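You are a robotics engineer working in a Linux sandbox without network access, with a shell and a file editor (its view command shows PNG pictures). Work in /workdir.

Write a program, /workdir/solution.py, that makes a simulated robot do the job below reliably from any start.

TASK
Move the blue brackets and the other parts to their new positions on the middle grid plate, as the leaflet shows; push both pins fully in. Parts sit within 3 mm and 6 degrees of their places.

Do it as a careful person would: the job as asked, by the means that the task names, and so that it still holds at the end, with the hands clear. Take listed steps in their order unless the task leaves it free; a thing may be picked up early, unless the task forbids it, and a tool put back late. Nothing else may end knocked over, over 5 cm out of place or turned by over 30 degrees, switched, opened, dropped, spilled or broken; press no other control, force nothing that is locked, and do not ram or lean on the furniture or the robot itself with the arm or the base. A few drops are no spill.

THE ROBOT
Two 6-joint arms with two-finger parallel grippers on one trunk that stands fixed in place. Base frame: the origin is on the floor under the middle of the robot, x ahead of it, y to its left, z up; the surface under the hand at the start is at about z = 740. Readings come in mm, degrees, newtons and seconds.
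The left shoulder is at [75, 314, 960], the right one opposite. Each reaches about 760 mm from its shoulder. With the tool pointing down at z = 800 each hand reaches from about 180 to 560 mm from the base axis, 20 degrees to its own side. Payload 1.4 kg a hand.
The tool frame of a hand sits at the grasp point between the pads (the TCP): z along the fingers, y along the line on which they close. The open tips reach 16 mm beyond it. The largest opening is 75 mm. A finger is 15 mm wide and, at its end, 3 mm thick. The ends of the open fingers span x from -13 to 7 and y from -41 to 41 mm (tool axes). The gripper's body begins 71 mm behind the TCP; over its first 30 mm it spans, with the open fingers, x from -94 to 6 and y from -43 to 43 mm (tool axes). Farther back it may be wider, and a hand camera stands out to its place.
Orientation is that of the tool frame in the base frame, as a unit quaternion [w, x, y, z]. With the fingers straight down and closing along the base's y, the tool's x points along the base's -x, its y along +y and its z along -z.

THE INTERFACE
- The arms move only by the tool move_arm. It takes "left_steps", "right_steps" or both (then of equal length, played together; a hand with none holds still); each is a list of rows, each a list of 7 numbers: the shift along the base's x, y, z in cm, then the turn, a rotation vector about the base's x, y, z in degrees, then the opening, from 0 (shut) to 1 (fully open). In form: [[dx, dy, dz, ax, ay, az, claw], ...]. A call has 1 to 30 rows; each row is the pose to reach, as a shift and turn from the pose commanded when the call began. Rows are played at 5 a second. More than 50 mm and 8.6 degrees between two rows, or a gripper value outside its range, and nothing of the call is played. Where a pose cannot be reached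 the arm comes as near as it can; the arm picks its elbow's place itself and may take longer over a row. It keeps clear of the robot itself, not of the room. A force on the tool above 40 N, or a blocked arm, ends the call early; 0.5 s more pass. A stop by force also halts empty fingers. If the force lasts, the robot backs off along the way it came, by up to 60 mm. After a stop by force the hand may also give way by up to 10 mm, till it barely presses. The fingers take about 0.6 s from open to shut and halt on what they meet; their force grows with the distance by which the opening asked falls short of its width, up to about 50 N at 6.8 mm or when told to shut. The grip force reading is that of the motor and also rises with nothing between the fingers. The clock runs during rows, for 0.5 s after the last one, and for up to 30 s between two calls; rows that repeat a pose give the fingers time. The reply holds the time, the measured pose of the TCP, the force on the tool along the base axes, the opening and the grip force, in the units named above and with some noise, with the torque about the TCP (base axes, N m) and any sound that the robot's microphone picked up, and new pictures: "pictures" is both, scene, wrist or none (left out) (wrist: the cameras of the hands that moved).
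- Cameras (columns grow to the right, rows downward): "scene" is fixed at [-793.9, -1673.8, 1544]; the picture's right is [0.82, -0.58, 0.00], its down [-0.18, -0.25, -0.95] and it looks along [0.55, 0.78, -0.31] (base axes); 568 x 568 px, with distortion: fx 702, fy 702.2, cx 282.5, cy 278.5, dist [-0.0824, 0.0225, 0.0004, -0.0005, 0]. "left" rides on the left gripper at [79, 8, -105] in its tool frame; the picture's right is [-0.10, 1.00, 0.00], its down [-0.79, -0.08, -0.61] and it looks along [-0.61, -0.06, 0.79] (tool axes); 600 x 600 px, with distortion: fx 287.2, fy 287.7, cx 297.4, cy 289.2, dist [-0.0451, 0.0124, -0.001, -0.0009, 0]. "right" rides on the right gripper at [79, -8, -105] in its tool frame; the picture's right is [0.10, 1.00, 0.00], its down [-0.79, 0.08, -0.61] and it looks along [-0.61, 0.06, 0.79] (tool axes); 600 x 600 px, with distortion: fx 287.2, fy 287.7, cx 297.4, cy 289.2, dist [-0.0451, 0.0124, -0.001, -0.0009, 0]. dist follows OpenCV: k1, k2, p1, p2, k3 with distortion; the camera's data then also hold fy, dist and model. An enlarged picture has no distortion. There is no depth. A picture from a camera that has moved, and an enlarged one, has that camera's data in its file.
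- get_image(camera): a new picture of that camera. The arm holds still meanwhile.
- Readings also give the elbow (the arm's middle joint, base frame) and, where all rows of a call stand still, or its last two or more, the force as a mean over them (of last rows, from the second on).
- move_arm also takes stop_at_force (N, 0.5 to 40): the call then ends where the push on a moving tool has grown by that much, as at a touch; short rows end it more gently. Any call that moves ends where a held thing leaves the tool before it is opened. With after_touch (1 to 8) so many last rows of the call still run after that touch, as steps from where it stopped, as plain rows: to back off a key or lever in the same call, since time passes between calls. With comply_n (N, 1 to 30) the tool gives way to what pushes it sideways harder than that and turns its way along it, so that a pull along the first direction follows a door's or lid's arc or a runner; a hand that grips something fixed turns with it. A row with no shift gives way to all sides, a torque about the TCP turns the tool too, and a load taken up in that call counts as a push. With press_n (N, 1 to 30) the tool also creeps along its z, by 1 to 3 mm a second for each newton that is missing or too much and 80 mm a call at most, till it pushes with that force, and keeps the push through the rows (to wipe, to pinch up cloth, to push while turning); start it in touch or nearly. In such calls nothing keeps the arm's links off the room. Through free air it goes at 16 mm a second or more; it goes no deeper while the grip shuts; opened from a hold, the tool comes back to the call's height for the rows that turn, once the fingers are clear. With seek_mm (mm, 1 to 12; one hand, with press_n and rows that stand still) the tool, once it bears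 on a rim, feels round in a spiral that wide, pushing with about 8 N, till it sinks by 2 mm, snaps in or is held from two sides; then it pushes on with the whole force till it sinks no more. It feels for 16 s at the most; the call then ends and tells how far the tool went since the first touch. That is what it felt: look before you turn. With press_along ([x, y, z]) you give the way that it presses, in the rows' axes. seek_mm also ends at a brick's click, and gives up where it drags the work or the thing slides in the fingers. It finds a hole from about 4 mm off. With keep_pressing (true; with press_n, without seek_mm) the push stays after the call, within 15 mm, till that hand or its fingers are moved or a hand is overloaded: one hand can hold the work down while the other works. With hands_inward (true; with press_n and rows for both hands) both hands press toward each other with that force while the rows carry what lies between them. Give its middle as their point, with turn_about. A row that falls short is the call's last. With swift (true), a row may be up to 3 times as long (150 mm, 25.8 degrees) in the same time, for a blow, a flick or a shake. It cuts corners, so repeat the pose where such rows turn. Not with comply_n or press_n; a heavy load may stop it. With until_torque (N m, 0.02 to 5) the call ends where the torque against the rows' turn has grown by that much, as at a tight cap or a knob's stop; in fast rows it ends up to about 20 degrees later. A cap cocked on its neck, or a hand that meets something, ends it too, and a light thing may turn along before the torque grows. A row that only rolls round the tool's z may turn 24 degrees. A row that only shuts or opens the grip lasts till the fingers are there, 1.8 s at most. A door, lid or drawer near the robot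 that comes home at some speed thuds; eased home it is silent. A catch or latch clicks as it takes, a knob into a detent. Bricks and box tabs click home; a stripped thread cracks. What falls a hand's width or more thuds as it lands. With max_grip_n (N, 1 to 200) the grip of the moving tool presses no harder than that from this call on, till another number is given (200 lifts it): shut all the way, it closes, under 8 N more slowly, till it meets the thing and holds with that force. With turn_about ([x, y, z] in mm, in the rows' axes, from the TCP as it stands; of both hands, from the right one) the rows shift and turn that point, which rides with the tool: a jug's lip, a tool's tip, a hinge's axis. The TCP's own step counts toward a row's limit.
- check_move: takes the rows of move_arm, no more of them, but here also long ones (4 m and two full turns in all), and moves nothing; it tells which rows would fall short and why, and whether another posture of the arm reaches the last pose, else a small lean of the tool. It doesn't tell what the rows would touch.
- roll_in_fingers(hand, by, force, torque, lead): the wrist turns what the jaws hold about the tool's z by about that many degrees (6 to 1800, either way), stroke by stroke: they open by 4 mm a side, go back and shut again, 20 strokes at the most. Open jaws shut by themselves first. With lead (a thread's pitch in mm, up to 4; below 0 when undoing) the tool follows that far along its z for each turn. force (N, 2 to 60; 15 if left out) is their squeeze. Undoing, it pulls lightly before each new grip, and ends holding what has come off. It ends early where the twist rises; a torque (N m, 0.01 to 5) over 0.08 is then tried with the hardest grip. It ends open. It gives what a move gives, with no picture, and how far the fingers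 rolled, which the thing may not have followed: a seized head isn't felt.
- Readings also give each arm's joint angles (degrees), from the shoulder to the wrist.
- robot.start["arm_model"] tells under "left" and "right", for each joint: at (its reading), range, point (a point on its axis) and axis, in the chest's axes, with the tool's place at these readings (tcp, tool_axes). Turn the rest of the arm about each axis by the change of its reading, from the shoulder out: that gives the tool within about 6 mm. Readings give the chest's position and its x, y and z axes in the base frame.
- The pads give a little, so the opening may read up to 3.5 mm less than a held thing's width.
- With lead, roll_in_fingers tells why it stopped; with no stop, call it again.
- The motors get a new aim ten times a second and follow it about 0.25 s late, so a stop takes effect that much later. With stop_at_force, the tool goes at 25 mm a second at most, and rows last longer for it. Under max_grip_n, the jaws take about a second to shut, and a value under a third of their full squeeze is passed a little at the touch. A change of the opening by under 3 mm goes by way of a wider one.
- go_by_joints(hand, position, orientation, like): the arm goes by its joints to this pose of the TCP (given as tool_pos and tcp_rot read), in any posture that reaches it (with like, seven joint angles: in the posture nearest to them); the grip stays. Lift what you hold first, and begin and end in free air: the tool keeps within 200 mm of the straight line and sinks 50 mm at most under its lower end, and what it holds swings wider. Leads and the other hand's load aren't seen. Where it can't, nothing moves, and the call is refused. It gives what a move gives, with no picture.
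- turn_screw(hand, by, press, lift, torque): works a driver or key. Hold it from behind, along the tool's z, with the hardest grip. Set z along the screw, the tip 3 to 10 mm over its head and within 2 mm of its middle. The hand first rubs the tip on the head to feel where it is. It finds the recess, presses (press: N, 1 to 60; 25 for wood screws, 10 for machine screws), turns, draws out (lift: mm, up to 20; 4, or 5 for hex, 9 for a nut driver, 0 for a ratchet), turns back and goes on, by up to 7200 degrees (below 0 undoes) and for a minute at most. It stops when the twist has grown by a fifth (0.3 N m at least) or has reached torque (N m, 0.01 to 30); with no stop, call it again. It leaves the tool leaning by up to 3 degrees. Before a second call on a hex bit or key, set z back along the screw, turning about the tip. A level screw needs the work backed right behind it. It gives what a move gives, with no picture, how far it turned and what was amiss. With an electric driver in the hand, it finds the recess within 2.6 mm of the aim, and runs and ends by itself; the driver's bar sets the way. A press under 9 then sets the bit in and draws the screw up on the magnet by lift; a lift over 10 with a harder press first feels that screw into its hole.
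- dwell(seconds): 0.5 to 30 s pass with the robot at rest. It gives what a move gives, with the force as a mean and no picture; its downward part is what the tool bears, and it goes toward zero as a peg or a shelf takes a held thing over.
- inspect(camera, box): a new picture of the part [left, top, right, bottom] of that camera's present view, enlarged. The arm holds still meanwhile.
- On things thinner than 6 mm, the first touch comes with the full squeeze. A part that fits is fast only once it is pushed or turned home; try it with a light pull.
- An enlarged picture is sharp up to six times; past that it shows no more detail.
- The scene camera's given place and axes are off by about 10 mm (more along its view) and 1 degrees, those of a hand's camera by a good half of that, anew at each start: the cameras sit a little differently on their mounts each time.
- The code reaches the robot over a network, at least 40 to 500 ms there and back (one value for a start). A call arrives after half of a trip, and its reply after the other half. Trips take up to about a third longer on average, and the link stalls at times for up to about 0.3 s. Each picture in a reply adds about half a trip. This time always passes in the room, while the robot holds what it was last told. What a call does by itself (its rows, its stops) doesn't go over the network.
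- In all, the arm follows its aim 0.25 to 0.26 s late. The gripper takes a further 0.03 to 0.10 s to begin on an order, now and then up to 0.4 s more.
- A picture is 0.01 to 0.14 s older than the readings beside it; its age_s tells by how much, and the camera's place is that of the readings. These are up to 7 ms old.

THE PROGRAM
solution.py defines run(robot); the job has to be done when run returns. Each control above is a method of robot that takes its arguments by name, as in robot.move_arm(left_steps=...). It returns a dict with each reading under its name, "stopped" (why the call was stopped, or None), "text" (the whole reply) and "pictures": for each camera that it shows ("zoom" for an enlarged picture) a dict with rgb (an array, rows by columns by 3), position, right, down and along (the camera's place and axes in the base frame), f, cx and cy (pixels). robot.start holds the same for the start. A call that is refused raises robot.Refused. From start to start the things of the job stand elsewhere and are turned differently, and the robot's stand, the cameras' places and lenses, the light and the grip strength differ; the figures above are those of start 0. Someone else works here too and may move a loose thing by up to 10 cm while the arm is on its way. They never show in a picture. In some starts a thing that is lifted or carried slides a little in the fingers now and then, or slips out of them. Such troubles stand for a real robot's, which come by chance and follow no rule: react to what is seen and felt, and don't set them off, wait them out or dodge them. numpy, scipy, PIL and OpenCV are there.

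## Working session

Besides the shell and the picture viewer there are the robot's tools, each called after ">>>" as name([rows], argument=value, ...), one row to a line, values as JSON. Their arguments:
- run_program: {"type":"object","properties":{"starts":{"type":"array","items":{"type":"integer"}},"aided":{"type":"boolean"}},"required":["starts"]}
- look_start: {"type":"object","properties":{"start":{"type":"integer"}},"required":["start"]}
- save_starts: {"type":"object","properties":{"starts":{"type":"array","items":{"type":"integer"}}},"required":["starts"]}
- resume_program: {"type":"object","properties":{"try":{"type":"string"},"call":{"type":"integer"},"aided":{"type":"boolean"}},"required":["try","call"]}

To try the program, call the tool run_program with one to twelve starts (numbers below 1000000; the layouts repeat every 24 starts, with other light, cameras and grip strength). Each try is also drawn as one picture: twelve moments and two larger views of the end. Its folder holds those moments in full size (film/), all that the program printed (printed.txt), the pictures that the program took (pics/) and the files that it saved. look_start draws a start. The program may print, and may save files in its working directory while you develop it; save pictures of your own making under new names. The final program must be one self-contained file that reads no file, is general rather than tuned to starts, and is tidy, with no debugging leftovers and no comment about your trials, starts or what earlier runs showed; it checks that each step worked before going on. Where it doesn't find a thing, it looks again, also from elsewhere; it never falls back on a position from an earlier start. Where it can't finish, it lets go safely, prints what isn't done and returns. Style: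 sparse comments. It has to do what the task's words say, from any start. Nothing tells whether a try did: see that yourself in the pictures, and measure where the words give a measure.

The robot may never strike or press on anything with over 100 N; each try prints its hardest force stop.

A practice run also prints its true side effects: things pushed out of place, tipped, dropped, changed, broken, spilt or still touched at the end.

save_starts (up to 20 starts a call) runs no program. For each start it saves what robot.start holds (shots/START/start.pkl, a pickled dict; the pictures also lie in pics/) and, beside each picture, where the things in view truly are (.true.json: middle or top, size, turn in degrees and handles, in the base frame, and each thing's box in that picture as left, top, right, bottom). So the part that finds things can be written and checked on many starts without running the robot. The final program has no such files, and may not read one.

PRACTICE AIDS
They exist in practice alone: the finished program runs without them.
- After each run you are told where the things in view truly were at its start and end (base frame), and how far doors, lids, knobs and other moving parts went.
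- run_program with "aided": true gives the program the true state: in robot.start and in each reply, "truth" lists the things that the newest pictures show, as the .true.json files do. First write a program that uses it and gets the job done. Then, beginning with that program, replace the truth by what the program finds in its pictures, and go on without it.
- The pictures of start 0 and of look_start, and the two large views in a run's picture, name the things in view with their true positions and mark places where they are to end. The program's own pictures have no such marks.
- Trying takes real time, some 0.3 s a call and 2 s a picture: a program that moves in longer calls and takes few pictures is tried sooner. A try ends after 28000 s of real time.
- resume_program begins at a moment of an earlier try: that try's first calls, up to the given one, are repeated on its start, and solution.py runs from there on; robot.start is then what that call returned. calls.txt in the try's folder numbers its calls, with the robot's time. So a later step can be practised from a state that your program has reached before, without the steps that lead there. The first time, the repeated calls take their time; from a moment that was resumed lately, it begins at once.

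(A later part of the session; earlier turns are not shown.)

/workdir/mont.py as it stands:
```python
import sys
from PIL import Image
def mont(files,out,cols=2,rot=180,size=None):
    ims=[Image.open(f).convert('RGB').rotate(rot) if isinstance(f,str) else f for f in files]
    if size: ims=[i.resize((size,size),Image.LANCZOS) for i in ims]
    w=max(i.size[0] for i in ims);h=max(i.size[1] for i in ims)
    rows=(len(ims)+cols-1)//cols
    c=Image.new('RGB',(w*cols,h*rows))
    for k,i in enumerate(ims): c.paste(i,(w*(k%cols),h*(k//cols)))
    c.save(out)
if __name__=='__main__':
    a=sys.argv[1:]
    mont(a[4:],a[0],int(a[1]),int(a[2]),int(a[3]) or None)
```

View /workdir/pics/a.png

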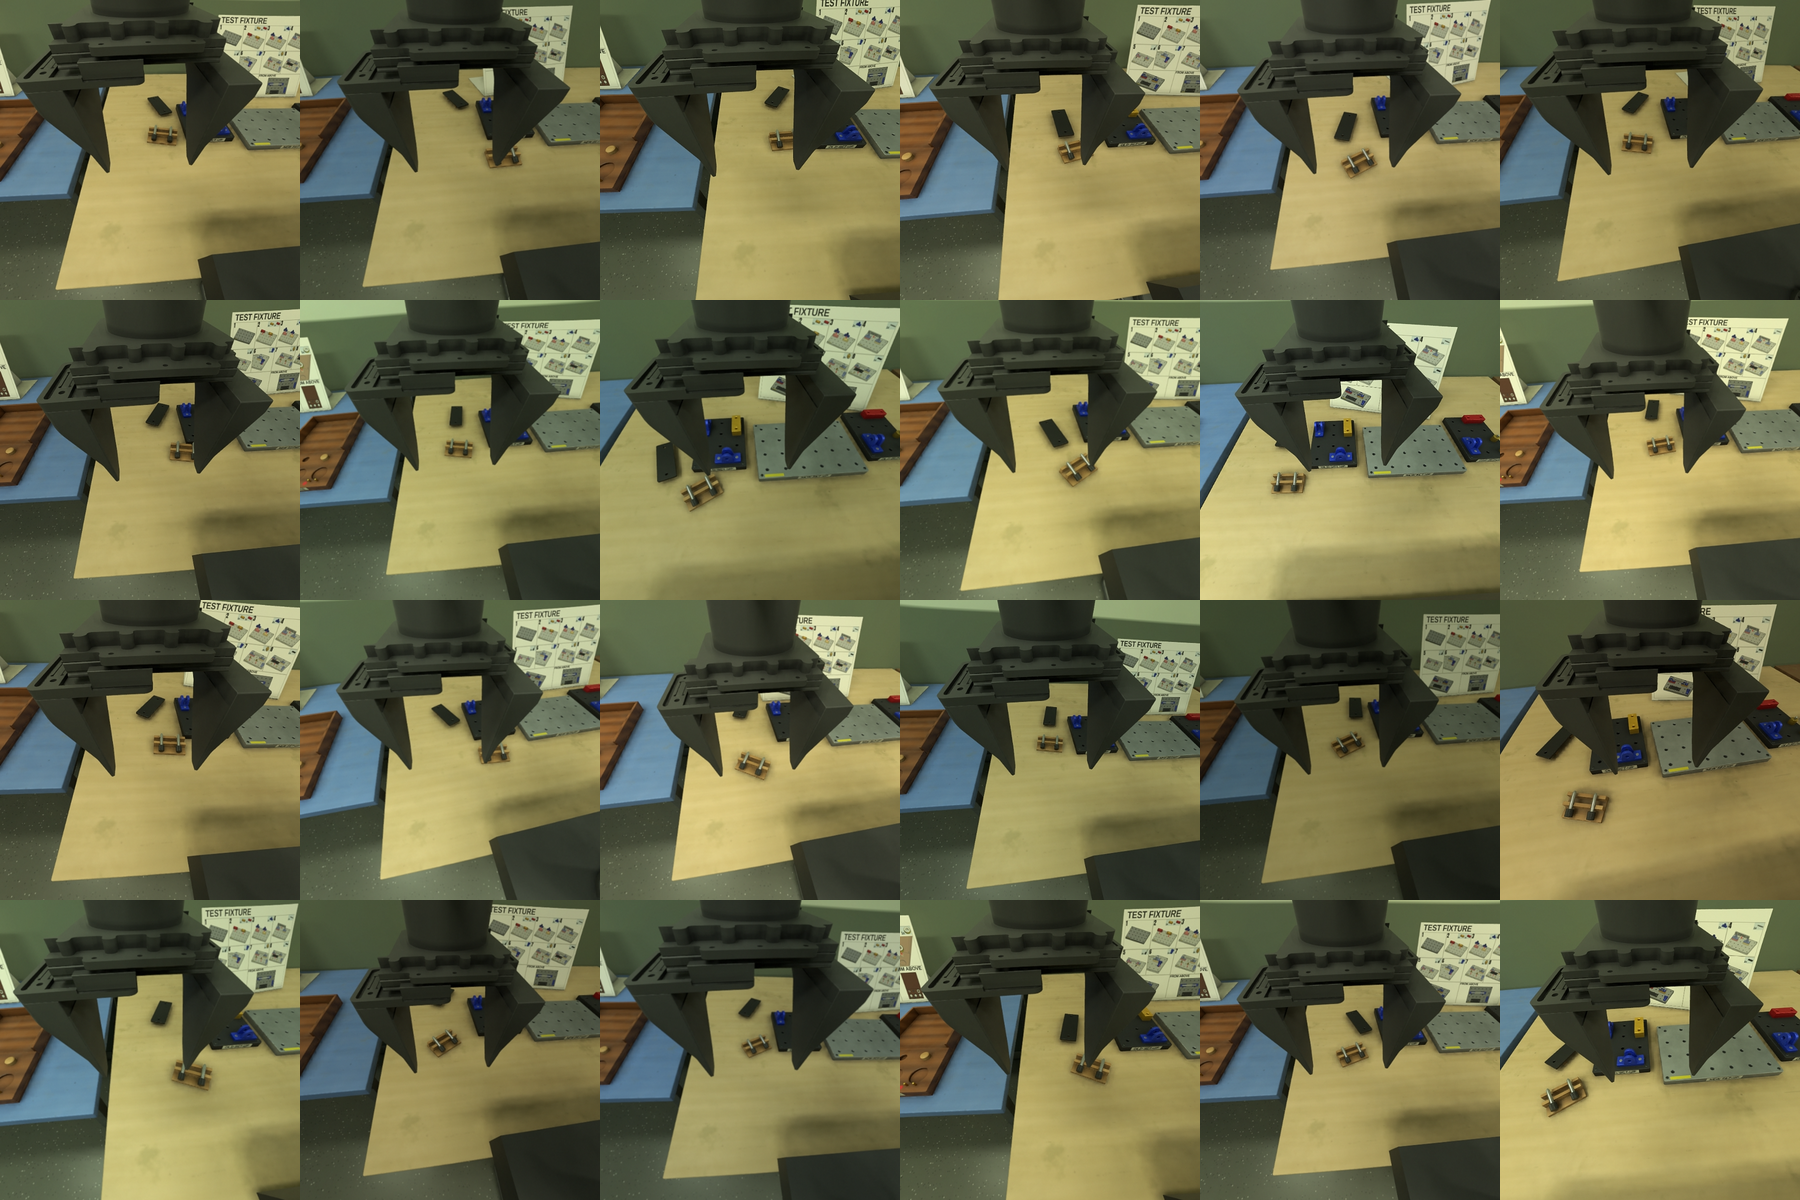

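>>> run_program(starts=[1,2,3,4,5,6,7,8,9,10,11,12], aided=true)

```text
start 1: the program ran to its end; ended at 17 s after 9 calls; force stops 0; side effects: none; picture: runs/008_start1/film.png
truly, at the start (base frame, mm): fork bracket middle [485.0, 270.0, 774.0], turned -90.0 degrees; fork bracket middle [510.0, -165.0, 774.0], turned 0.0 degrees; fork bracket middle [610.0, 345.0, 774.0], turned 0.0 degrees; riser middle [635.0, -240.0, 765.0], turned -90.0 degrees; riser middle [610.0, 245.0, 765.0], turned 0.0 degrees; rest pillar middle [485.0, -265.0, 768.0], turned -90.0 degrees; rest pillar middle [535.0, -265.0, 768.0], turned -90.0 degrees; test strip middle [693.0, 448.0, 755.0], turned 24.0 degrees; drilled link middle [471.0, -399.0, 753.0], turned 11.0 degrees; clevis pin middle [383.0, 369.0, 764.0], turned -88.0 degrees; clevis pin middle [385.0, 321.0, 764.0], turned -88.0 degrees; pin cradle middle [386.0, 345.0, 751.0], turned -88.0 degrees
truly, at the end (base frame, mm): fork bracket middle [485.0, 270.0, 774.0], turned -90.0 degrees; fork bracket middle [510.0, -165.0, 774.0], turned 0.0 degrees; fork bracket middle [610.0, 345.0, 774.0], turned 0.0 degrees; riser middle [635.0, -240.0, 765.0], turned -90.0 degrees; riser middle [610.0, 245.0, 765.0], turned 0.0 degrees; rest pillar middle [485.0, -265.0, 768.0], turned -90.0 degrees; rest pillar middle [535.0, -265.0, 768.0], turned -90.0 degrees; test strip middle [693.0, 448.0, 755.0], turned 24.0 degrees; drilled link middle [471.0, -399.0, 753.0], turned 11.0 degrees; clevis pin middle [383.0, 369.0, 764.0], turned -88.0 degrees; clevis pin middle [385.0, 321.0, 764.0], turned -88.0 degrees; pin cradle middle [386.0, 345.0, 751.0], turned -88.0 degrees; strip rest middle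 [693.0, 448.0, 746.0], turned 24.0 degrees
 left [330 450 980] [330.2, 450.8, 980.0] [-25.6, 16.6, 0.0, 85.4, 77.7, 90.0, -25.8] [-1.6, -2.7, -1.8] 75.0 None []
 right [ 430 -200 1000] [428.0, -198.4, 999.0] [18.2, 2.6, 0.0, 101.4, 42.4, 100.2, 14.8] [0.1, 1.1, 1.2] 74.8 None []
 right [ 590    0 1010] [590.9, -0.5, 1010.9] [35.9, 43.5, 0.0, 53.3, 31.0, 119.8, 21.1] [-3.9, -3.3, -1.5] 74.8 None []
leaf right [ 590    0 1010] [590.3, -1.1, 1008.3] [35.9, 43.0, 0.0, 54.8, 29.8, 119.8, 21.0] [5.1, 3.5, 1.9] 74.8 None []
 right [ 450 -150  980] [453.2, -150.1, 981.1] [21.4, 24.2, 0.0, 74.8, 61.1, 94.2, 11.0] [1.2, 1.9, -0.2] 74.8 None []
mid right [480 -60 940] [477.8, -60.0, 941.6] [29.9, 47.5, 0.0, 45.6, 72.0, 90.1, -0.1] [-4.5, -2.7, -1.3] 74.8 None []
r right [ 490 -330  930] [489.9, -331.0, 930.3] [-4.0, 43.5, 0.0, 55.2, 76.1, 89.3, -3.9] [-2.0, -0.2, -0.1] 74.8 None []
l left [520 420 930] [518.1, 421.1, 931.1] [-14.7, 44.8, 0.0, 52.7, 68.4, 86.4, -14.4] [-3.8, -0.9, -1.5] 75.0 None []

start 2: the program ran to its end; ended at 16 s after 9 calls; force stops 0; side effects: none; picture: runs/008_start2/film.png
truly, at the start (base frame, mm): fork bracket middle [485.0, 270.0, 774.0], turned -90.0 degrees; fork bracket middle [510.0, -165.0, 774.0], turned 0.0 degrees; fork bracket middle [610.0, 345.0, 774.0], turned 0.0 degrees; riser middle [635.0, -240.0, 765.0], turned -90.0 degrees; riser middle [610.0, 245.0, 765.0], turned 0.0 degrees; rest pillar middle [485.0, -265.0, 768.0], turned -90.0 degrees; rest pillar middle [535.0, -265.0, 768.0], turned -90.0 degrees; test strip middle [707.0, 442.0, 755.0], turned -32.0 degrees; drilled link middle [515.0, -364.0, 753.0], turned 24.0 degrees; clevis pin middle [485.0, 476.0, 764.0], turned -86.0 degrees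; clevis pin middle [488.0, 428.0, 764.0], turned -86.0 degrees; pin cradle middle [488.0, 452.0, 751.0], turned -86.0 degrees
truly, at the end (base frame, mm): fork bracket middle [485.0, 270.0, 774.0], turned -90.0 degrees; fork bracket middle [510.0, -165.0, 774.0], turned 0.0 degrees; fork bracket middle [610.0, 345.0, 774.0], turned 0.0 degrees; riser middle [635.0, -240.0, 765.0], turned -90.0 degrees; riser middle [610.0, 245.0, 765.0], turned 0.0 degrees; rest pillar middle [485.0, -265.0, 768.0], turned -90.0 degrees; rest pillar middle [535.0, -265.0, 768.0], turned -90.0 degrees; test strip middle [707.0, 442.0, 755.0], turned -32.0 degrees; drilled link middle [515.0, -364.0, 753.0], turned 24.0 degrees; clevis pin middle [485.0, 476.0, 764.0], turned -86.0 degrees; clevis pin middle [488.0, 428.0, 764.0], turned -86.0 degrees; pin cradle middle [488.0, 452.0, 751.0], turned -86.0 degrees; strip rest middle [707.0, 442.0, 746.0], turned -32.0 degrees
 left [330 450 980] [330.4, 449.8, 978.7] [-25.4, 16.6, 0.0, 85.8, 77.4, 90.1, -25.6] [-0.4, 0.5, -1.5] 74.9 None []
 right [ 430 -200 1000] [428.3, -198.8, 999.5] [18.1, 2.9, 0.0, 100.9, 42.9, 100.2, 14.9] [-2.5, -1.6, -0.8] 75.0 None []
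 right [ 590    0 1010] [591.3, -0.7, 1011.9] [35.9, 42.6, 0.0, 55.2, 29.1, 119.6, 20.9] [-4.1, -3.1, -0.7] 75.0 None []
leaf right [ 590    0 1010] [590.8, -0.1, 1009.9] [36.0, 43.1, 0.0, 54.5, 29.9, 119.9, 21.1] [-3.4, -3.3, -0.7] 75.0 None []
 right [ 450 -150  980] [449.6, -149.9, 977.3] [21.7, 23.8, 0.0, 76.1, 60.7, 94.4, 10.9] [3.7, 0.0, 0.8] 75.0 None []
mid right [480 -60 940] [481.8, -60.3, 942.9] [29.6, 48.1, 0.0, 44.3, 72.2, 89.8, -0.1] [-3.5, -2.5, -1.1] 75.0 None []
r right [ 490 -330  930] [489.2, -330.9, 929.7] [-3.9, 43.5, 0.0, 55.4, 76.1, 89.5, -3.9] [-4.1, 0.9, -1.0] 75.0 None []
l left [520 420 930] [519.7, 421.0, 932.5] [-14.7, 44.6, 0.0, 52.7, 68.2, 86.5, -14.4] [-3.9, -2.1, -0.4] 74.9 None []

start 3: the program ran to its end; ended at 18 s after 9 calls; force stops 0; side effects: none; picture: runs/008_start3/film.png
truly, at the start (base frame, mm): fork bracket middle [485.0, 270.0, 774.0], turned -90.0 degrees; fork bracket middle [510.0, -165.0, 774.0], turned 0.0 degrees; fork bracket middle [610.0, 345.0, 774.0], turned 0.0 degrees; riser middle [635.0, -240.0, 765.0], turned -90.0 degrees; riser middle [610.0, 245.0, 765.0], turned 0.0 degrees; rest pillar middle [485.0, -265.0, 768.0], turned -90.0 degrees; rest pillar middle [535.0, -265.0, 768.0], turned -90.0 degrees; test strip middle [572.0, 494.0, 755.0], turned 4.0 degrees; drilled link middle [467.0, -405.0, 753.0], turned -11.0 degrees; clevis pin middle [445.0, 495.0, 764.0], turned -77.0 degrees; clevis pin middle [455.0, 448.0, 764.0], turned -77.0 degrees; pin cradle middle [451.0, 472.0, 751.0], turned -77.0 degrees; strip rest middle [572.0, 494.0, 746.0], turned 4.0 degrees
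truly, at the end (base frame, mm): fork bracket middle [485.0, 270.0, 774.0], turned -90.0 degrees; fork bracket middle [510.0, -165.0, 774.0], turned 0.0 degrees; fork bracket middle [610.0, 345.0, 774.0], turned 0.0 degrees; riser middle [635.0, -240.0, 765.0], turned -90.0 degrees; riser middle [610.0, 245.0, 765.0], turned 0.0 degrees; rest pillar middle [485.0, -265.0, 768.0], turned -90.0 degrees; rest pillar middle [535.0, -265.0, 768.0], turned -90.0 degrees; test strip middle [572.0, 494.0, 755.0], turned 4.0 degrees; drilled link middle [467.0, -405.0, 753.0], turned -11.0 degrees; clevis pin middle [445.0, 495.0, 764.0], turned -77.0 degrees; clevis pin middle [455.0, 448.0, 764.0], turned -77.0 degrees; pin cradle middle [451.0, 472.0, 751.0], turned -77.0 degrees; strip rest middle [572.0, 494.0, 746.0], turned 4.0 degrees
 left [330 450 980] [329.2, 450.0, 978.9] [-25.6, 16.4, 0.0, 85.9, 77.6, 90.0, -25.9] [-1.7, -1.6, -0.7] 74.9 None []
 right [ 430 -200 1000] [428.9, -197.9, 1000.4] [18.1, 3.0, 0.0, 100.7, 42.9, 99.9, 14.9] [2.4, -0.6, 0.6] 75.1 None []
 right [ 590    0 1010] [589.6, -2.2, 1010.5] [35.8, 42.4, 0.0, 55.6, 29.4, 119.7, 21.0] [-3.6, -2.2, -1.7] 75.1 None []
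leaf right [ 590    0 1010] [591.3, 0.3, 1010.2] [36.0, 43.0, 0.0, 54.8, 29.4, 119.8, 21.0] [-3.7, -2.3, -1.0] 75.1 None []
 right [ 450 -150  980] [452.2, -152.1, 977.7] [21.4, 24.1, 0.0, 75.6, 60.8, 94.6, 10.7] [3.6, 0.9, 0.7] 75.1 None []
mid right [480 -60 940] [479.8, -60.8, 941.8] [29.7, 47.6, 0.0, 45.4, 71.8, 89.9, -0.4] [-3.3, -2.9, -0.8] 75.1 None []
r right [ 490 -330  930] [488.6, -327.2, 930.2] [-3.6, 43.2, 0.0, 55.7, 76.1, 89.1, -3.7] [1.3, -0.1, 0.8] 75.1 None []
l left [520 420 930] [520.0, 420.7, 931.3] [-14.6, 44.6, 0.0, 53.1, 67.8, 86.7, -14.4] [-5.1, -1.4, -1.0] 74.9 None []

start 4: the program ran to its end; ended at 17 s after 9 calls; force stops 0; side effects: none; picture: runs/008_start4/film.png
truly, at the start (base frame, mm): fork bracket middle [485.0, 270.0, 774.0], turned -90.0 degrees; fork bracket middle [510.0, -165.0, 774.0], turned 0.0 degrees; fork bracket middle [610.0, 345.0, 774.0], turned 0.0 degrees; riser middle [635.0, -240.0, 765.0], turned -90.0 degrees; riser middle [610.0, 245.0, 765.0], turned 0.0 degrees; rest pillar middle [485.0, -265.0, 768.0], turned -90.0 degrees; rest pillar middle [535.0, -265.0, 768.0], turned -90.0 degrees; test strip middle [513.0, 480.0, 755.0], turned -18.0 degrees; drilled link middle [476.0, -362.0, 753.0], turned 1.0 degrees; clevis pin middle [355.0, 475.0, 764.0], turned -65.0 degrees; clevis pin middle [375.0, 432.0, 764.0], turned -65.0 degrees; pin cradle middle [366.0, 454.0, 751.0], turned -65.0 degrees; strip rest middle [513.0, 480.0, 746.0], turned -18.0 degrees
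truly, at the end (base frame, mm): fork bracket middle [485.0, 270.0, 774.0], turned -90.0 degrees; fork bracket middle [510.0, -165.0, 774.0], turned 0.0 degrees; fork bracket middle [610.0, 345.0, 774.0], turned 0.0 degrees; riser middle [635.0, -240.0, 765.0], turned -90.0 degrees; riser middle [610.0, 245.0, 765.0], turned 0.0 degrees; rest pillar middle [485.0, -265.0, 768.0], turned -90.0 degrees; rest pillar middle [535.0, -265.0, 768.0], turned -90.0 degrees; test strip middle [513.0, 480.0, 755.0], turned -18.0 degrees; drilled link middle [476.0, -362.0, 753.0], turned 1.0 degrees; clevis pin middle [355.0, 475.0, 764.0], turned -65.0 degrees; clevis pin middle [375.0, 432.0, 764.0], turned -65.0 degrees; strip rest middle [513.0, 480.0, 746.0], turned -18.0 degrees; pin cradle middle [366.0, 454.0, 751.0], turned -65.0 degrees
 left [330 450 980] [329.8, 451.2, 980.7] [-25.7, 16.5, 0.0, 85.5, 77.7, 90.0, -26.2] [-2.7, -0.3, -0.3] 75.3 None []
 right [ 430 -200 1000] [429.0, -197.8, 999.8] [18.2, 3.1, 0.0, 100.7, 42.9, 100.3, 15.0] [-2.1, -2.0, -1.5] 74.8 None []
 right [ 590    0 1010] [588.8, -0.9, 1008.9] [36.0, 42.6, 0.0, 55.4, 29.6, 119.7, 21.2] [-3.7, -3.4, 0.0] 74.8 None []
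leaf right [ 590    0 1010] [591.8, 1.4, 1011.3] [36.0, 43.3, 0.0, 53.9, 29.9, 119.7, 21.2] [-3.8, -3.5, -1.4] 74.8 None []
 right [ 450 -150  980] [452.9, -152.8, 977.5] [21.3, 24.1, 0.0, 75.7, 60.6, 94.7, 10.4] [3.6, 0.1, 1.3] 74.8 None []
mid right [480 -60 940] [478.7, -59.3, 941.3] [29.9, 48.5, 0.0, 43.8, 73.1, 90.1, 0.2] [4.4, 2.1, 1.2] 74.8 None []
r right [ 490 -330  930] [490.4, -329.0, 931.2] [-3.7, 43.3, 0.0, 55.4, 75.9, 89.3, -3.9] [-6.1, 1.3, -1.6] 74.8 None []
l left [520 420 930] [517.7, 420.6, 927.8] [-14.8, 43.7, 0.0, 55.4, 66.3, 86.2, -14.3] [-6.4, -1.3, -1.8] 75.3 None []

start 5: the program ran to its end; ended at 16 s after 9 calls; force stops 0; side effects: none; picture: runs/008_start5/film.png
truly, at the start (base frame, mm): fork bracket middle [485.0, 270.0, 774.0], turned -90.0 degrees; fork bracket middle [510.0, -165.0, 774.0], turned 0.0 degrees; fork bracket middle [610.0, 345.0, 774.0], turned 0.0 degrees; riser middle [635.0, -240.0, 765.0], turned -90.0 degrees; riser middle [610.0, 245.0, 765.0], turned 0.0 degrees; rest pillar middle [485.0, -265.0, 768.0], turned -90.0 degrees; rest pillar middle [535.0, -265.0, 768.0], turned -90.0 degrees; test strip middle [653.0, 468.0, 755.0], turned -34.0 degrees; drilled link middle [440.0, -402.0, 753.0], turned -25.0 degrees; clevis pin middle [451.0, 505.0, 764.0], turned -104.0 degrees; clevis pin middle [439.0, 458.0, 764.0], turned -104.0 degrees; pin cradle middle [446.0, 481.0, 751.0], turned -104.0 degrees
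truly, at the end (base frame, mm): fork bracket middle [485.0, 270.0, 774.0], turned -90.0 degrees; fork bracket middle [510.0, -165.0, 774.0], turned 0.0 degrees; fork bracket middle [610.0, 345.0, 774.0], turned 0.0 degrees; riser middle [635.0, -240.0, 765.0], turned -90.0 degrees; riser middle [610.0, 245.0, 765.0], turned 0.0 degrees; rest pillar middle [485.0, -265.0, 768.0], turned -90.0 degrees; rest pillar middle [535.0, -265.0, 768.0], turned -90.0 degrees; test strip middle [653.0, 468.0, 755.0], turned -34.0 degrees; drilled link middle [440.0, -402.0, 753.0], turned -25.0 degrees; clevis pin middle [451.0, 505.0, 764.0], turned -104.0 degrees; clevis pin middle [439.0, 458.0, 764.0], turned -104.0 degrees; pin cradle middle [446.0, 481.0, 751.0], turned -104.0 degrees; strip rest middle [653.0, 468.0, 746.0], turned -34.0 degrees
 left [330 450 980] [330.1, 449.7, 981.4] [-25.5, 16.3, 0.0, 85.4, 77.9, 90.0, -25.6] [-2.9, -0.7, -1.6] 74.9 None []
 right [ 430 -200 1000] [428.5, -199.5, 1000.2] [17.8, 3.0, 0.0, 100.6, 43.3, 99.7, 14.6] [-1.2, -0.5, 0.6] 75.2 None []
 right [ 590    0 1010] [591.5, -0.2, 1012.0] [35.9, 43.0, 0.0, 54.5, 29.5, 119.9, 20.8] [-4.9, -4.1, -2.9] 75.2 None []
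leaf right [ 590    0 1010] [590.8, 0.1, 1009.6] [36.0, 43.2, 0.0, 54.3, 30.0, 120.0, 21.0] [-3.2, -3.0, -1.3] 75.2 None []
 right [ 450 -150  980] [451.9, -151.9, 977.2] [21.3, 23.8, 0.0, 76.1, 60.3, 94.2, 10.6] [2.7, 1.5, 0.9] 75.2 None []
mid right [480 -60 940] [479.7, -59.8, 941.6] [29.8, 48.0, 0.0, 44.6, 72.3, 90.2, 0.0] [-6.1, -2.3, -1.5] 75.2 None []
r right [ 490 -330  930] [487.8, -329.7, 929.4] [-3.8, 43.4, 0.0, 55.7, 76.2, 89.5, -3.8] [0.8, 0.4, 1.0] 75.2 None []
l left [520 420 930] [521.6, 422.8, 929.7] [-14.9, 45.2, 0.0, 52.4, 67.8, 86.3, -14.3] [-5.0, -1.5, -1.1] 74.9 None []

start 6: the program ran to its end; ended at 15 s after 9 calls; force stops 0; side effects: none; picture: runs/008_start6/film.png
truly, at the start (base frame, mm): fork bracket middle [485.0, 270.0, 774.0], turned -90.0 degrees; fork bracket middle [510.0, -165.0, 774.0], turned 0.0 degrees; fork bracket middle [610.0, 345.0, 774.0], turned 0.0 degrees; riser middle [635.0, -240.0, 765.0], turned -90.0 degrees; riser middle [610.0, 245.0, 765.0], turned 0.0 degrees; rest pillar middle [485.0, -265.0, 768.0], turned -90.0 degrees; rest pillar middle [535.0, -265.0, 768.0], turned -90.0 degrees; test strip middle [615.0, 448.0, 755.0], turned -26.0 degrees; drilled link middle [476.0, -379.0, 753.0], turned 4.0 degrees; clevis pin middle [427.0, 407.0, 764.0], turned -100.0 degrees; clevis pin middle [419.0, 360.0, 764.0], turned -100.0 degrees; pin cradle middle [424.0, 383.0, 751.0], turned -100.0 degrees
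truly, at the end (base frame, mm): fork bracket middle [485.0, 270.0, 774.0], turned -90.0 degrees; fork bracket middle [510.0, -165.0, 774.0], turned 0.0 degrees; fork bracket middle [610.0, 345.0, 774.0], turned 0.0 degrees; riser middle [635.0, -240.0, 765.0], turned -90.0 degrees; riser middle [610.0, 245.0, 765.0], turned 0.0 degrees; rest pillar middle [485.0, -265.0, 768.0], turned -90.0 degrees; rest pillar middle [535.0, -265.0, 768.0], turned -90.0 degrees; test strip middle [615.0, 448.0, 755.0], turned -26.0 degrees; drilled link middle [476.0, -379.0, 753.0], turned 4.0 degrees; clevis pin middle [427.0, 407.0, 764.0], turned -100.0 degrees; clevis pin middle [419.0, 360.0, 764.0], turned -100.0 degrees; pin cradle middle [424.0, 383.0, 751.0], turned -100.0 degrees; strip rest middle [615.0, 448.0, 746.0], turned -26.0 degrees; leaflet middle [837.0, -62.0, 873.0], turned -84.0 degrees
 left [330 450 980] [329.6, 450.1, 980.2] [-25.5, 16.4, 0.0, 85.6, 77.7, 90.2, -25.7] [-2.9, -1.7, -0.9] 74.9 None []
 right [ 430 -200 1000] [427.4, -199.8, 998.6] [18.0, 2.5, 0.0, 101.7, 42.4, 99.9, 14.4] [-1.9, -0.4, -0.3] 75.1 None []
 right [ 590    0 1010] [590.8, 0.7, 1013.4] [36.0, 43.2, 0.0, 53.5, 30.7, 119.9, 21.6] [4.1, 3.1, 1.4] 75.1 None []
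leaf right [ 590    0 1010] [590.8, -0.2, 1009.2] [36.1, 43.3, 0.0, 54.2, 30.1, 120.2, 21.1] [-0.9, -0.3, -0.1] 75.1 None []
 right [ 450 -150  980] [452.6, -150.5, 979.3] [21.3, 24.1, 0.0, 75.4, 60.7, 93.9, 10.7] [2.9, 1.4, 1.3] 75.1 None []
mid right [480 -60 940] [480.2, -59.8, 940.8] [29.9, 48.0, 0.0, 44.8, 72.1, 90.5, 0.1] [-4.8, -2.6, -1.6] 75.1 None []
r right [ 490 -330  930] [491.0, -331.2, 929.0] [-3.9, 44.2, 0.0, 54.4, 76.5, 89.5, -4.0] [-4.5, 0.7, -1.0] 75.1 None []
l left [520 420 930] [518.3, 420.4, 932.0] [-14.8, 44.5, 0.0, 53.1, 68.1, 86.1, -14.5] [-3.9, 0.1, -0.6] 74.9 None []

start 7: the program ran to its end; ended at 16 s after 9 calls; force stops 0; side effects: none; picture: runs/008_start7/film.png
truly, at the start (base frame, mm): fork bracket middle [485.0, 270.0, 774.0], turned -90.0 degrees; fork bracket middle [510.0, -165.0, 774.0], turned 0.0 degrees; fork bracket middle [610.0, 345.0, 774.0], turned 0.0 degrees; riser middle [635.0, -240.0, 765.0], turned -90.0 degrees; riser middle [610.0, 245.0, 765.0], turned 0.0 degrees; rest pillar middle [485.0, -265.0, 768.0], turned -90.0 degrees; rest pillar middle [535.0, -265.0, 768.0], turned -90.0 degrees; test strip middle [646.0, 465.0, 755.0], turned -8.0 degrees; drilled link middle [462.0, -402.0, 753.0], turned -8.0 degrees; clevis pin middle [464.0, 498.0, 764.0], turned -103.0 degrees; clevis pin middle [453.0, 451.0, 764.0], turned -103.0 degrees; pin cradle middle [460.0, 474.0, 751.0], turned -103.0 degrees
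truly, at the end (base frame, mm): fork bracket middle [485.0, 270.0, 774.0], turned -90.0 degrees; fork bracket middle [510.0, -165.0, 774.0], turned 0.0 degrees; fork bracket middle [610.0, 345.0, 774.0], turned 0.0 degrees; riser middle [635.0, -240.0, 765.0], turned -90.0 degrees; riser middle [610.0, 245.0, 765.0], turned 0.0 degrees; rest pillar middle [485.0, -265.0, 768.0], turned -90.0 degrees; rest pillar middle [535.0, -265.0, 768.0], turned -90.0 degrees; test strip middle [646.0, 465.0, 755.0], turned -8.0 degrees; drilled link middle [462.0, -402.0, 753.0], turned -8.0 degrees; clevis pin middle [464.0, 498.0, 764.0], turned -103.0 degrees; clevis pin middle [453.0, 451.0, 764.0], turned -103.0 degrees; pin cradle middle [460.0, 474.0, 751.0], turned -103.0 degrees; strip rest middle [646.0, 465.0, 746.0], turned -8.0 degrees
 left [330 450 980] [328.1, 449.7, 980.1] [-25.5, 16.4, 0.0, 85.8, 77.9, 90.1, -25.6] [-1.3, -0.5, -0.4] 75.1 None []
 right [ 430 -200 1000] [427.5, -199.9, 999.2] [17.9, 2.5, 0.0, 101.6, 42.5, 100.0, 14.7] [-3.2, -0.6, -0.4] 75.3 None []
 right [ 590    0 1010] [591.1, 1.6, 1010.6] [36.0, 43.5, 0.0, 53.5, 30.5, 119.7, 21.1] [-4.1, -4.4, -1.8] 75.3 None []
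leaf right [ 590    0 1010] [591.4, 0.6, 1011.5] [36.0, 43.6, 0.0, 53.2, 30.6, 120.0, 21.1] [-1.0, -1.8, 0.5] 75.3 None []
 right [ 450 -150  980] [450.8, -152.7, 977.1] [21.4, 23.3, 0.0, 77.0, 59.7, 94.6, 10.7] [3.7, 1.0, 0.4] 75.3 None []
mid right [480 -60 940] [479.3, -60.4, 942.1] [29.8, 48.4, 0.0, 43.8, 73.1, 90.2, -0.2] [-5.4, -3.3, -2.7] 75.3 None []
r right [ 490 -330  930] [490.8, -328.8, 930.5] [-3.7, 43.7, 0.0, 54.8, 76.3, 89.4, -3.7] [0.5, -0.5, 0.9] 75.3 None []
l left [520 420 930] [519.4, 420.2, 931.6] [-14.6, 44.7, 0.0, 52.7, 68.2, 86.4, -14.3] [-2.7, 0.2, 0.7] 75.1 None []

start 8: the program ran to its end; ended at 17 s after 9 calls; force stops 0; side effects: none; picture: runs/008_start8/film.png
truly, at the start (base frame, mm): fork bracket middle [485.0, 270.0, 774.0], turned -90.0 degrees; fork bracket middle [510.0, -165.0, 774.0], turned 0.0 degrees; fork bracket middle [610.0, 345.0, 774.0], turned 0.0 degrees; riser middle [635.0, -240.0, 765.0], turned -90.0 degrees; riser middle [610.0, 245.0, 765.0], turned 0.0 degrees; rest pillar middle [485.0, -265.0, 768.0], turned -90.0 degrees; rest pillar middle [535.0, -265.0, 768.0], turned -90.0 degrees; test strip middle [499.0, 451.0, 755.0], turned 18.0 degrees; drilled link middle [466.0, -365.0, 753.0], turned 28.0 degrees; clevis pin middle [387.0, 356.0, 764.0], turned -62.0 degrees; clevis pin middle [409.0, 313.0, 764.0], turned -62.0 degrees; pin cradle middle [399.0, 335.0, 751.0], turned -62.0 degrees; strip rest middle [499.0, 451.0, 746.0], turned 18.0 degrees
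truly, at the end (base frame, mm): fork bracket middle [485.0, 270.0, 774.0], turned -90.0 degrees; fork bracket middle [510.0, -165.0, 774.0], turned 0.0 degrees; fork bracket middle [610.0, 345.0, 774.0], turned 0.0 degrees; riser middle [635.0, -240.0, 765.0], turned -90.0 degrees; riser middle [610.0, 245.0, 765.0], turned 0.0 degrees; rest pillar middle [485.0, -265.0, 768.0], turned -90.0 degrees; rest pillar middle [535.0, -265.0, 768.0], turned -90.0 degrees; test strip middle [499.0, 451.0, 755.0], turned 18.0 degrees; drilled link middle [466.0, -365.0, 753.0], turned 28.0 degrees; clevis pin middle [387.0, 356.0, 764.0], turned -62.0 degrees; clevis pin middle [409.0, 313.0, 764.0], turned -62.0 degrees; strip rest middle [499.0, 451.0, 746.0], turned 18.0 degrees; pin cradle middle [399.0, 335.0, 751.0], turned -62.0 degrees; leaflet middle [828.0, -72.0, 873.0], turned -105.0 degrees
 left [330 450 980] [327.8, 451.5, 981.8] [-25.8, 16.2, 0.0, 85.6, 77.9, 90.2, -25.5] [-1.9, -1.1, -1.2] 75.0 None []
 right [ 430 -200 1000] [429.1, -199.9, 1001.2] [17.8, 3.1, 0.0, 100.3, 43.4, 99.9, 14.3] [-2.0, -1.0, -1.0] 75.1 None []
 right [ 590    0 1010] [590.1, 0.3, 1007.0] [36.0, 42.8, 0.0, 55.6, 29.1, 119.8, 21.7] [-4.1, -2.9, -1.6] 75.1 None []
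leaf right [ 590    0 1010] [591.3, 0.6, 1011.7] [36.1, 43.4, 0.0, 53.6, 30.3, 120.2, 21.3] [-1.6, -1.8, -0.1] 75.1 None []
 right [ 450 -150  980] [448.7, -149.8, 979.0] [21.7, 23.3, 0.0, 76.5, 60.4, 94.2, 10.8] [1.8, 1.4, 0.8] 75.1 None []
mid right [480 -60 940] [479.5, -63.1, 943.0] [29.5, 47.5, 0.0, 45.3, 72.2, 89.9, -0.4] [-4.7, -2.6, -1.8] 75.1 None []
r right [ 490 -330  930] [491.7, -329.0, 930.3] [-3.6, 44.1, 0.0, 54.2, 76.6, 89.6, -3.5] [0.6, -0.4, 0.8] 75.1 None []
l left [520 420 930] [521.9, 421.0, 930.2] [-14.7, 45.2, 0.0, 52.2, 68.0, 86.1, -14.7] [-5.9, -0.5, -1.7] 75.0 None []

start 9: the program ran to its end; ended at 19 s after 9 calls; force stops 0; side effects: none; picture: runs/008_start9/film.png
truly, at the start (base frame, mm): fork bracket middle [485.0, 270.0, 774.0], turned -90.0 degrees; fork bracket middle [510.0, -165.0, 774.0], turned 0.0 degrees; fork bracket middle [610.0, 345.0, 774.0], turned 0.0 degrees; riser middle [635.0, -240.0, 765.0], turned -90.0 degrees; riser middle [610.0, 245.0, 765.0], turned 0.0 degrees; rest pillar middle [485.0, -265.0, 768.0], turned -90.0 degrees; rest pillar middle [535.0, -265.0, 768.0], turned -90.0 degrees; test strip middle [506.0, 466.0, 755.0], turned 18.0 degrees; drilled link middle [591.0, -376.0, 753.0], turned 21.0 degrees; clevis pin middle [344.0, 432.0, 764.0], turned -60.0 degrees; clevis pin middle [368.0, 391.0, 764.0], turned -60.0 degrees; pin cradle middle [357.0, 412.0, 751.0], turned -60.0 degrees; strip rest middle [506.0, 466.0, 746.0], turned 18.0 degrees
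truly, at the end (base frame, mm): fork bracket middle [485.0, 270.0, 774.0], turned -90.0 degrees; fork bracket middle [510.0, -165.0, 774.0], turned 0.0 degrees; fork bracket middle [610.0, 345.0, 774.0], turned 0.0 degrees; riser middle [635.0, -240.0, 765.0], turned -90.0 degrees; riser middle [610.0, 245.0, 765.0], turned 0.0 degrees; rest pillar middle [485.0, -265.0, 768.0], turned -90.0 degrees; rest pillar middle [535.0, -265.0, 768.0], turned -90.0 degrees; test strip middle [506.0, 466.0, 755.0], turned 18.0 degrees; drilled link middle [591.0, -376.0, 753.0], turned 21.0 degrees; clevis pin middle [344.0, 432.0, 764.0], turned -60.0 degrees; clevis pin middle [368.0, 391.0, 764.0], turned -60.0 degrees; pin cradle middle [357.0, 412.0, 751.0], turned -60.0 degrees; leaflet middle [806.0, -80.0, 873.0], turned -93.0 degrees
 left [330 450 980] [330.4, 448.6, 981.5] [-25.2, 16.6, 0.0, 85.1, 78.2, 90.3, -25.3] [-2.5, -1.4, -1.1] 75.0 None []
 right [ 430 -200 1000] [429.9, -198.3, 1000.3] [18.0, 3.3, 0.0, 100.4, 43.1, 100.0, 14.7] [-2.1, -0.2, -0.6] 75.3 None []
 right [ 590    0 1010] [589.8, -2.4, 1011.5] [35.8, 41.8, 0.0, 56.7, 28.3, 119.5, 20.8] [-5.7, -4.0, -1.3] 75.3 None []
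leaf right [ 590    0 1010] [590.8, -0.3, 1010.0] [36.0, 43.4, 0.0, 54.0, 30.3, 120.1, 20.9] [-4.8, -3.8, -1.7] 75.3 None []
 right [ 450 -150  980] [450.5, -150.3, 976.6] [21.6, 23.9, 0.0, 76.1, 60.6, 94.6, 11.3] [3.4, 1.3, 0.0] 75.3 None []
mid right [480 -60 940] [480.8, -57.1, 941.8] [30.0, 48.2, 0.0, 44.3, 72.0, 90.0, -0.1] [1.6, 1.8, 0.4] 75.3 None []
r right [ 490 -330  930] [490.9, -330.0, 931.9] [-3.8, 44.2, 0.0, 53.7, 77.2, 89.4, -3.9] [-4.1, 0.1, -1.0] 75.3 None []
l left [520 420 930] [517.4, 421.9, 927.5] [-14.9, 43.8, 0.0, 55.4, 66.3, 86.2, -14.8] [-5.0, -0.9, -1.4] 75.0 None []

start 10: the program ran to its end; ended at 18 s after 9 calls; force stops 0; side effects: none; picture: runs/008_start10/film.png
truly, at the start (base frame, mm): fork bracket middle [485.0, 270.0, 774.0], turned -90.0 degrees; fork bracket middle [510.0, -165.0, 774.0], turned 0.0 degrees; fork bracket middle [610.0, 345.0, 774.0], turned 0.0 degrees; riser middle [635.0, -240.0, 765.0], turned -90.0 degrees; riser middle [610.0, 245.0, 765.0], turned 0.0 degrees; rest pillar middle [485.0, -265.0, 768.0], turned -90.0 degrees; rest pillar middle [535.0, -265.0, 768.0], turned -90.0 degrees; test strip middle [608.0, 460.0, 755.0], turned -12.0 degrees; drilled link middle [461.0, -379.0, 753.0], turned -26.0 degrees; clevis pin middle [410.0, 448.0, 764.0], turned -91.0 degrees; clevis pin middle [409.0, 400.0, 764.0], turned -91.0 degrees; pin cradle middle [411.0, 424.0, 751.0], turned -91.0 degrees
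truly, at the end (base frame, mm): fork bracket middle [485.0, 270.0, 774.0], turned -90.0 degrees; fork bracket middle [510.0, -165.0, 774.0], turned 0.0 degrees; fork bracket middle [610.0, 345.0, 774.0], turned 0.0 degrees; riser middle [635.0, -240.0, 765.0], turned -90.0 degrees; riser middle [610.0, 245.0, 765.0], turned 0.0 degrees; rest pillar middle [485.0, -265.0, 768.0], turned -90.0 degrees; rest pillar middle [535.0, -265.0, 768.0], turned -90.0 degrees; test strip middle [608.0, 460.0, 755.0], turned -12.0 degrees; drilled link middle [461.0, -379.0, 753.0], turned -26.0 degrees; clevis pin middle [410.0, 448.0, 764.0], turned -91.0 degrees; clevis pin middle [409.0, 400.0, 764.0], turned -91.0 degrees; pin cradle middle [411.0, 424.0, 751.0], turned -91.0 degrees; leaflet middle [813.0, 91.0, 873.0], turned -104.0 degrees
 left [330 450 980] [325.6, 451.1, 980.2] [-25.9, 16.1, 0.0, 86.2, 77.9, 90.4, -25.8] [-2.2, -1.7, -0.9] 75.1 None []
 right [ 430 -200 1000] [429.9, -201.0, 1001.1] [17.7, 2.9, 0.0, 100.7, 42.8, 99.8, 14.0] [0.1, -1.0, -1.0] 75.0 None []
 right [ 590    0 1010] [585.4, 3.7, 1009.3] [36.6, 42.8, 0.0, 54.9, 30.4, 120.2, 22.0] [-4.0, -3.1, -1.0] 75.0 None []
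leaf right [ 590    0 1010] [592.2, -1.2, 1011.4] [35.9, 43.5, 0.0, 53.5, 30.5, 120.1, 21.3] [-3.8, -2.8, -1.1] 75.0 None []
 right [ 450 -150  980] [454.8, -148.5, 979.0] [21.5, 24.4, 0.0, 75.1, 60.4, 94.1, 10.9] [5.2, 1.9, 1.2] 75.0 None []
mid right [480 -60 940] [477.6, -61.8, 942.8] [29.7, 47.1, 0.0, 46.0, 71.9, 89.9, -0.4] [-2.9, -1.4, -0.6] 75.0 None []
r right [ 490 -330  930] [488.3, -331.1, 925.5] [-3.9, 43.4, 0.0, 56.5, 75.3, 89.5, -4.0] [5.2, -0.1, 0.2] 75.0 None []
l left [520 420 930] [522.0, 417.2, 930.5] [-14.2, 44.4, 0.0, 53.5, 67.1, 86.3, -14.4] [-5.3, -1.4, -0.3] 75.1 None []

start 11: the program ran to its end; ended at 19 s after 9 calls; force stops 0; side effects: none; picture: runs/008_start11/film.png
truly, at the start (base frame, mm): fork bracket middle [485.0, 270.0, 774.0], turned -90.0 degrees; fork bracket middle [510.0, -165.0, 774.0], turned 0.0 degrees; fork bracket middle [610.0, 345.0, 774.0], turned 0.0 degrees; riser middle [635.0, -240.0, 765.0], turned -90.0 degrees; riser middle [610.0, 245.0, 765.0], turned 0.0 degrees; rest pillar middle [485.0, -265.0, 768.0], turned -90.0 degrees; rest pillar middle [535.0, -265.0, 768.0], turned -90.0 degrees; test strip middle [672.0, 468.0, 755.0], turned -9.0 degrees; drilled link middle [481.0, -411.0, 753.0], turned -16.0 degrees; clevis pin middle [461.0, 476.0, 764.0], turned -82.0 degrees; clevis pin middle [468.0, 429.0, 764.0], turned -82.0 degrees; pin cradle middle [466.0, 453.0, 751.0], turned -82.0 degrees
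truly, at the end (base frame, mm): fork bracket middle [485.0, 270.0, 774.0], turned -90.0 degrees; fork bracket middle [510.0, -165.0, 774.0], turned 0.0 degrees; fork bracket middle [610.0, 345.0, 774.0], turned 0.0 degrees; riser middle [635.0, -240.0, 765.0], turned -90.0 degrees; riser middle [610.0, 245.0, 765.0], turned 0.0 degrees; rest pillar middle [485.0, -265.0, 768.0], turned -90.0 degrees; rest pillar middle [535.0, -265.0, 768.0], turned -90.0 degrees; test strip middle [672.0, 468.0, 755.0], turned -9.0 degrees; drilled link middle [481.0, -411.0, 753.0], turned -16.0 degrees; clevis pin middle [461.0, 476.0, 764.0], turned -82.0 degrees; clevis pin middle [468.0, 429.0, 764.0], turned -82.0 degrees; pin cradle middle [466.0, 453.0, 751.0], turned -82.0 degrees; strip rest middle [672.0, 468.0, 746.0], turned -9.0 degrees; leaflet middle [849.0, 148.0, 873.0], turned -104.0 degrees
 left [330 450 980] [329.2, 449.8, 980.0] [-25.4, 16.6, 0.0, 85.5, 78.0, 90.3, -25.6] [-1.5, -1.4, -1.3] 75.1 None []
 right [ 430 -200 1000] [428.2, -200.3, 999.8] [17.7, 2.5, 0.0, 101.5, 42.4, 99.5, 14.4] [-1.9, -0.4, -0.7] 75.0 None []
 right [ 590    0 1010] [592.7, 0.4, 1010.3] [35.9, 43.5, 0.0, 53.7, 30.0, 119.9, 21.2] [-4.9, -2.9, -2.0] 75.0 None []
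leaf right [ 590    0 1010] [590.4, 0.6, 1011.2] [36.0, 43.6, 0.0, 53.2, 31.0, 119.9, 21.2] [-4.7, -3.2, -1.7] 75.0 None []
 right [ 450 -150  980] [449.9, -150.4, 978.8] [21.6, 23.9, 0.0, 75.7, 61.0, 94.5, 11.1] [-0.5, -0.5, -1.7] 75.0 None []
mid right [480 -60 940] [479.3, -60.1, 940.0] [29.7, 47.9, 0.0, 45.2, 72.0, 89.8, -0.4] [-3.5, -1.9, -1.4] 75.0 None []
r right [ 490 -330  930] [490.9, -329.2, 930.7] [-3.7, 44.0, 0.0, 54.2, 76.7, 89.5, -4.0] [3.5, -0.5, 0.8] 75.0 None []
l left [520 420 930] [518.7, 420.9, 930.0] [-14.8, 44.3, 0.0, 53.8, 67.5, 86.0, -14.4] [-4.9, -0.9, -1.2] 75.1 None []

start 12: the program ran to its end; ended at 16 s after 9 calls; force stops 0; side effects: none; picture: runs/008_start12/film.png
truly, at the start (base frame, mm): fork bracket middle [485.0, 270.0, 774.0], turned -90.0 degrees; fork bracket middle [510.0, -165.0, 774.0], turned 0.0 degrees; fork bracket middle [610.0, 345.0, 774.0], turned 0.0 degrees; riser middle [635.0, -240.0, 765.0], turned -90.0 degrees; riser middle [610.0, 245.0, 765.0], turned 0.0 degrees; rest pillar middle [485.0, -265.0, 768.0], turned -90.0 degrees; rest pillar middle [535.0, -265.0, 768.0], turned -90.0 degrees; test strip middle [612.0, 460.0, 755.0], turned -33.0 degrees; drilled link middle [489.0, -381.0, 753.0], turned 29.0 degrees; clevis pin middle [429.0, 443.0, 764.0], turned -95.0 degrees; clevis pin middle [425.0, 395.0, 764.0], turned -95.0 degrees; pin cradle middle [429.0, 419.0, 751.0], turned -95.0 degrees; strip rest middle [612.0, 460.0, 746.0], turned -33.0 degrees
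truly, at the end (base frame, mm): fork bracket middle [485.0, 270.0, 774.0], turned -90.0 degrees; fork bracket middle [510.0, -165.0, 774.0], turned 0.0 degrees; fork bracket middle [610.0, 345.0, 774.0], turned 0.0 degrees; riser middle [635.0, -240.0, 765.0], turned -90.0 degrees; riser middle [610.0, 245.0, 765.0], turned 0.0 degrees; rest pillar middle [485.0, -265.0, 768.0], turned -90.0 degrees; rest pillar middle [535.0, -265.0, 768.0], turned -90.0 degrees; test strip middle [612.0, 460.0, 755.0], turned -33.0 degrees; drilled link middle [489.0, -381.0, 753.0], turned 29.0 degrees; clevis pin middle [429.0, 443.0, 764.0], turned -95.0 degrees; clevis pin middle [425.0, 395.0, 764.0], turned -95.0 degrees; pin cradle middle [429.0, 419.0, 751.0], turned -95.0 degrees; strip rest middle [612.0, 460.0, 746.0], turned -33.0 degrees
 left [330 450 980] [330.5, 451.0, 980.3] [-25.6, 16.6, 0.0, 85.4, 77.7, 90.0, -25.9] [-2.4, -0.5, -1.4] 75.0 None []
 right [ 430 -200 1000] [429.2, -201.0, 999.5] [17.7, 2.8, 0.0, 101.1, 42.5, 100.0, 14.3] [-0.9, -0.2, 0.3] 75.0 None []
 right [ 590    0 1010] [588.0, -0.9, 1011.5] [36.0, 42.7, 0.0, 54.4, 30.9, 119.6, 21.5] [-3.5, -3.8, -1.7] 75.0 None []
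leaf right [ 590    0 1010] [590.6, 1.5, 1011.6] [36.1, 43.4, 0.0, 53.7, 30.3, 120.1, 21.1] [-0.4, -0.3, 0.5] 75.0 None []
 right [ 450 -150  980] [452.2, -149.4, 976.7] [21.5, 23.8, 0.0, 76.3, 59.8, 94.3, 11.2] [2.1, 0.5, 0.7] 75.0 None []
mid right [480 -60 940] [481.6, -60.6, 942.3] [29.7, 48.4, 0.0, 43.8, 72.6, 90.2, -0.7] [-4.6, -1.8, -1.2] 75.0 None []
r right [ 490 -330  930] [489.2, -330.5, 929.0] [-3.9, 44.0, 0.0, 54.7, 76.6, 89.4, -3.8] [1.8, 0.1, 1.6] 75.0 None []
l left [520 420 930] [521.5, 421.6, 932.1] [-14.7, 45.3, 0.0, 51.6, 68.6, 86.4, -14.1] [2.6, 1.0, 1.6] 75.0 None []
```

```bash
cd /workdir; python3 mont.py pics/a.png 4 180 450 $(for s in $(seq 1 12); do ls runs/008_start$s/pics/*zoom.png; done)
```

```text
(no output)
```

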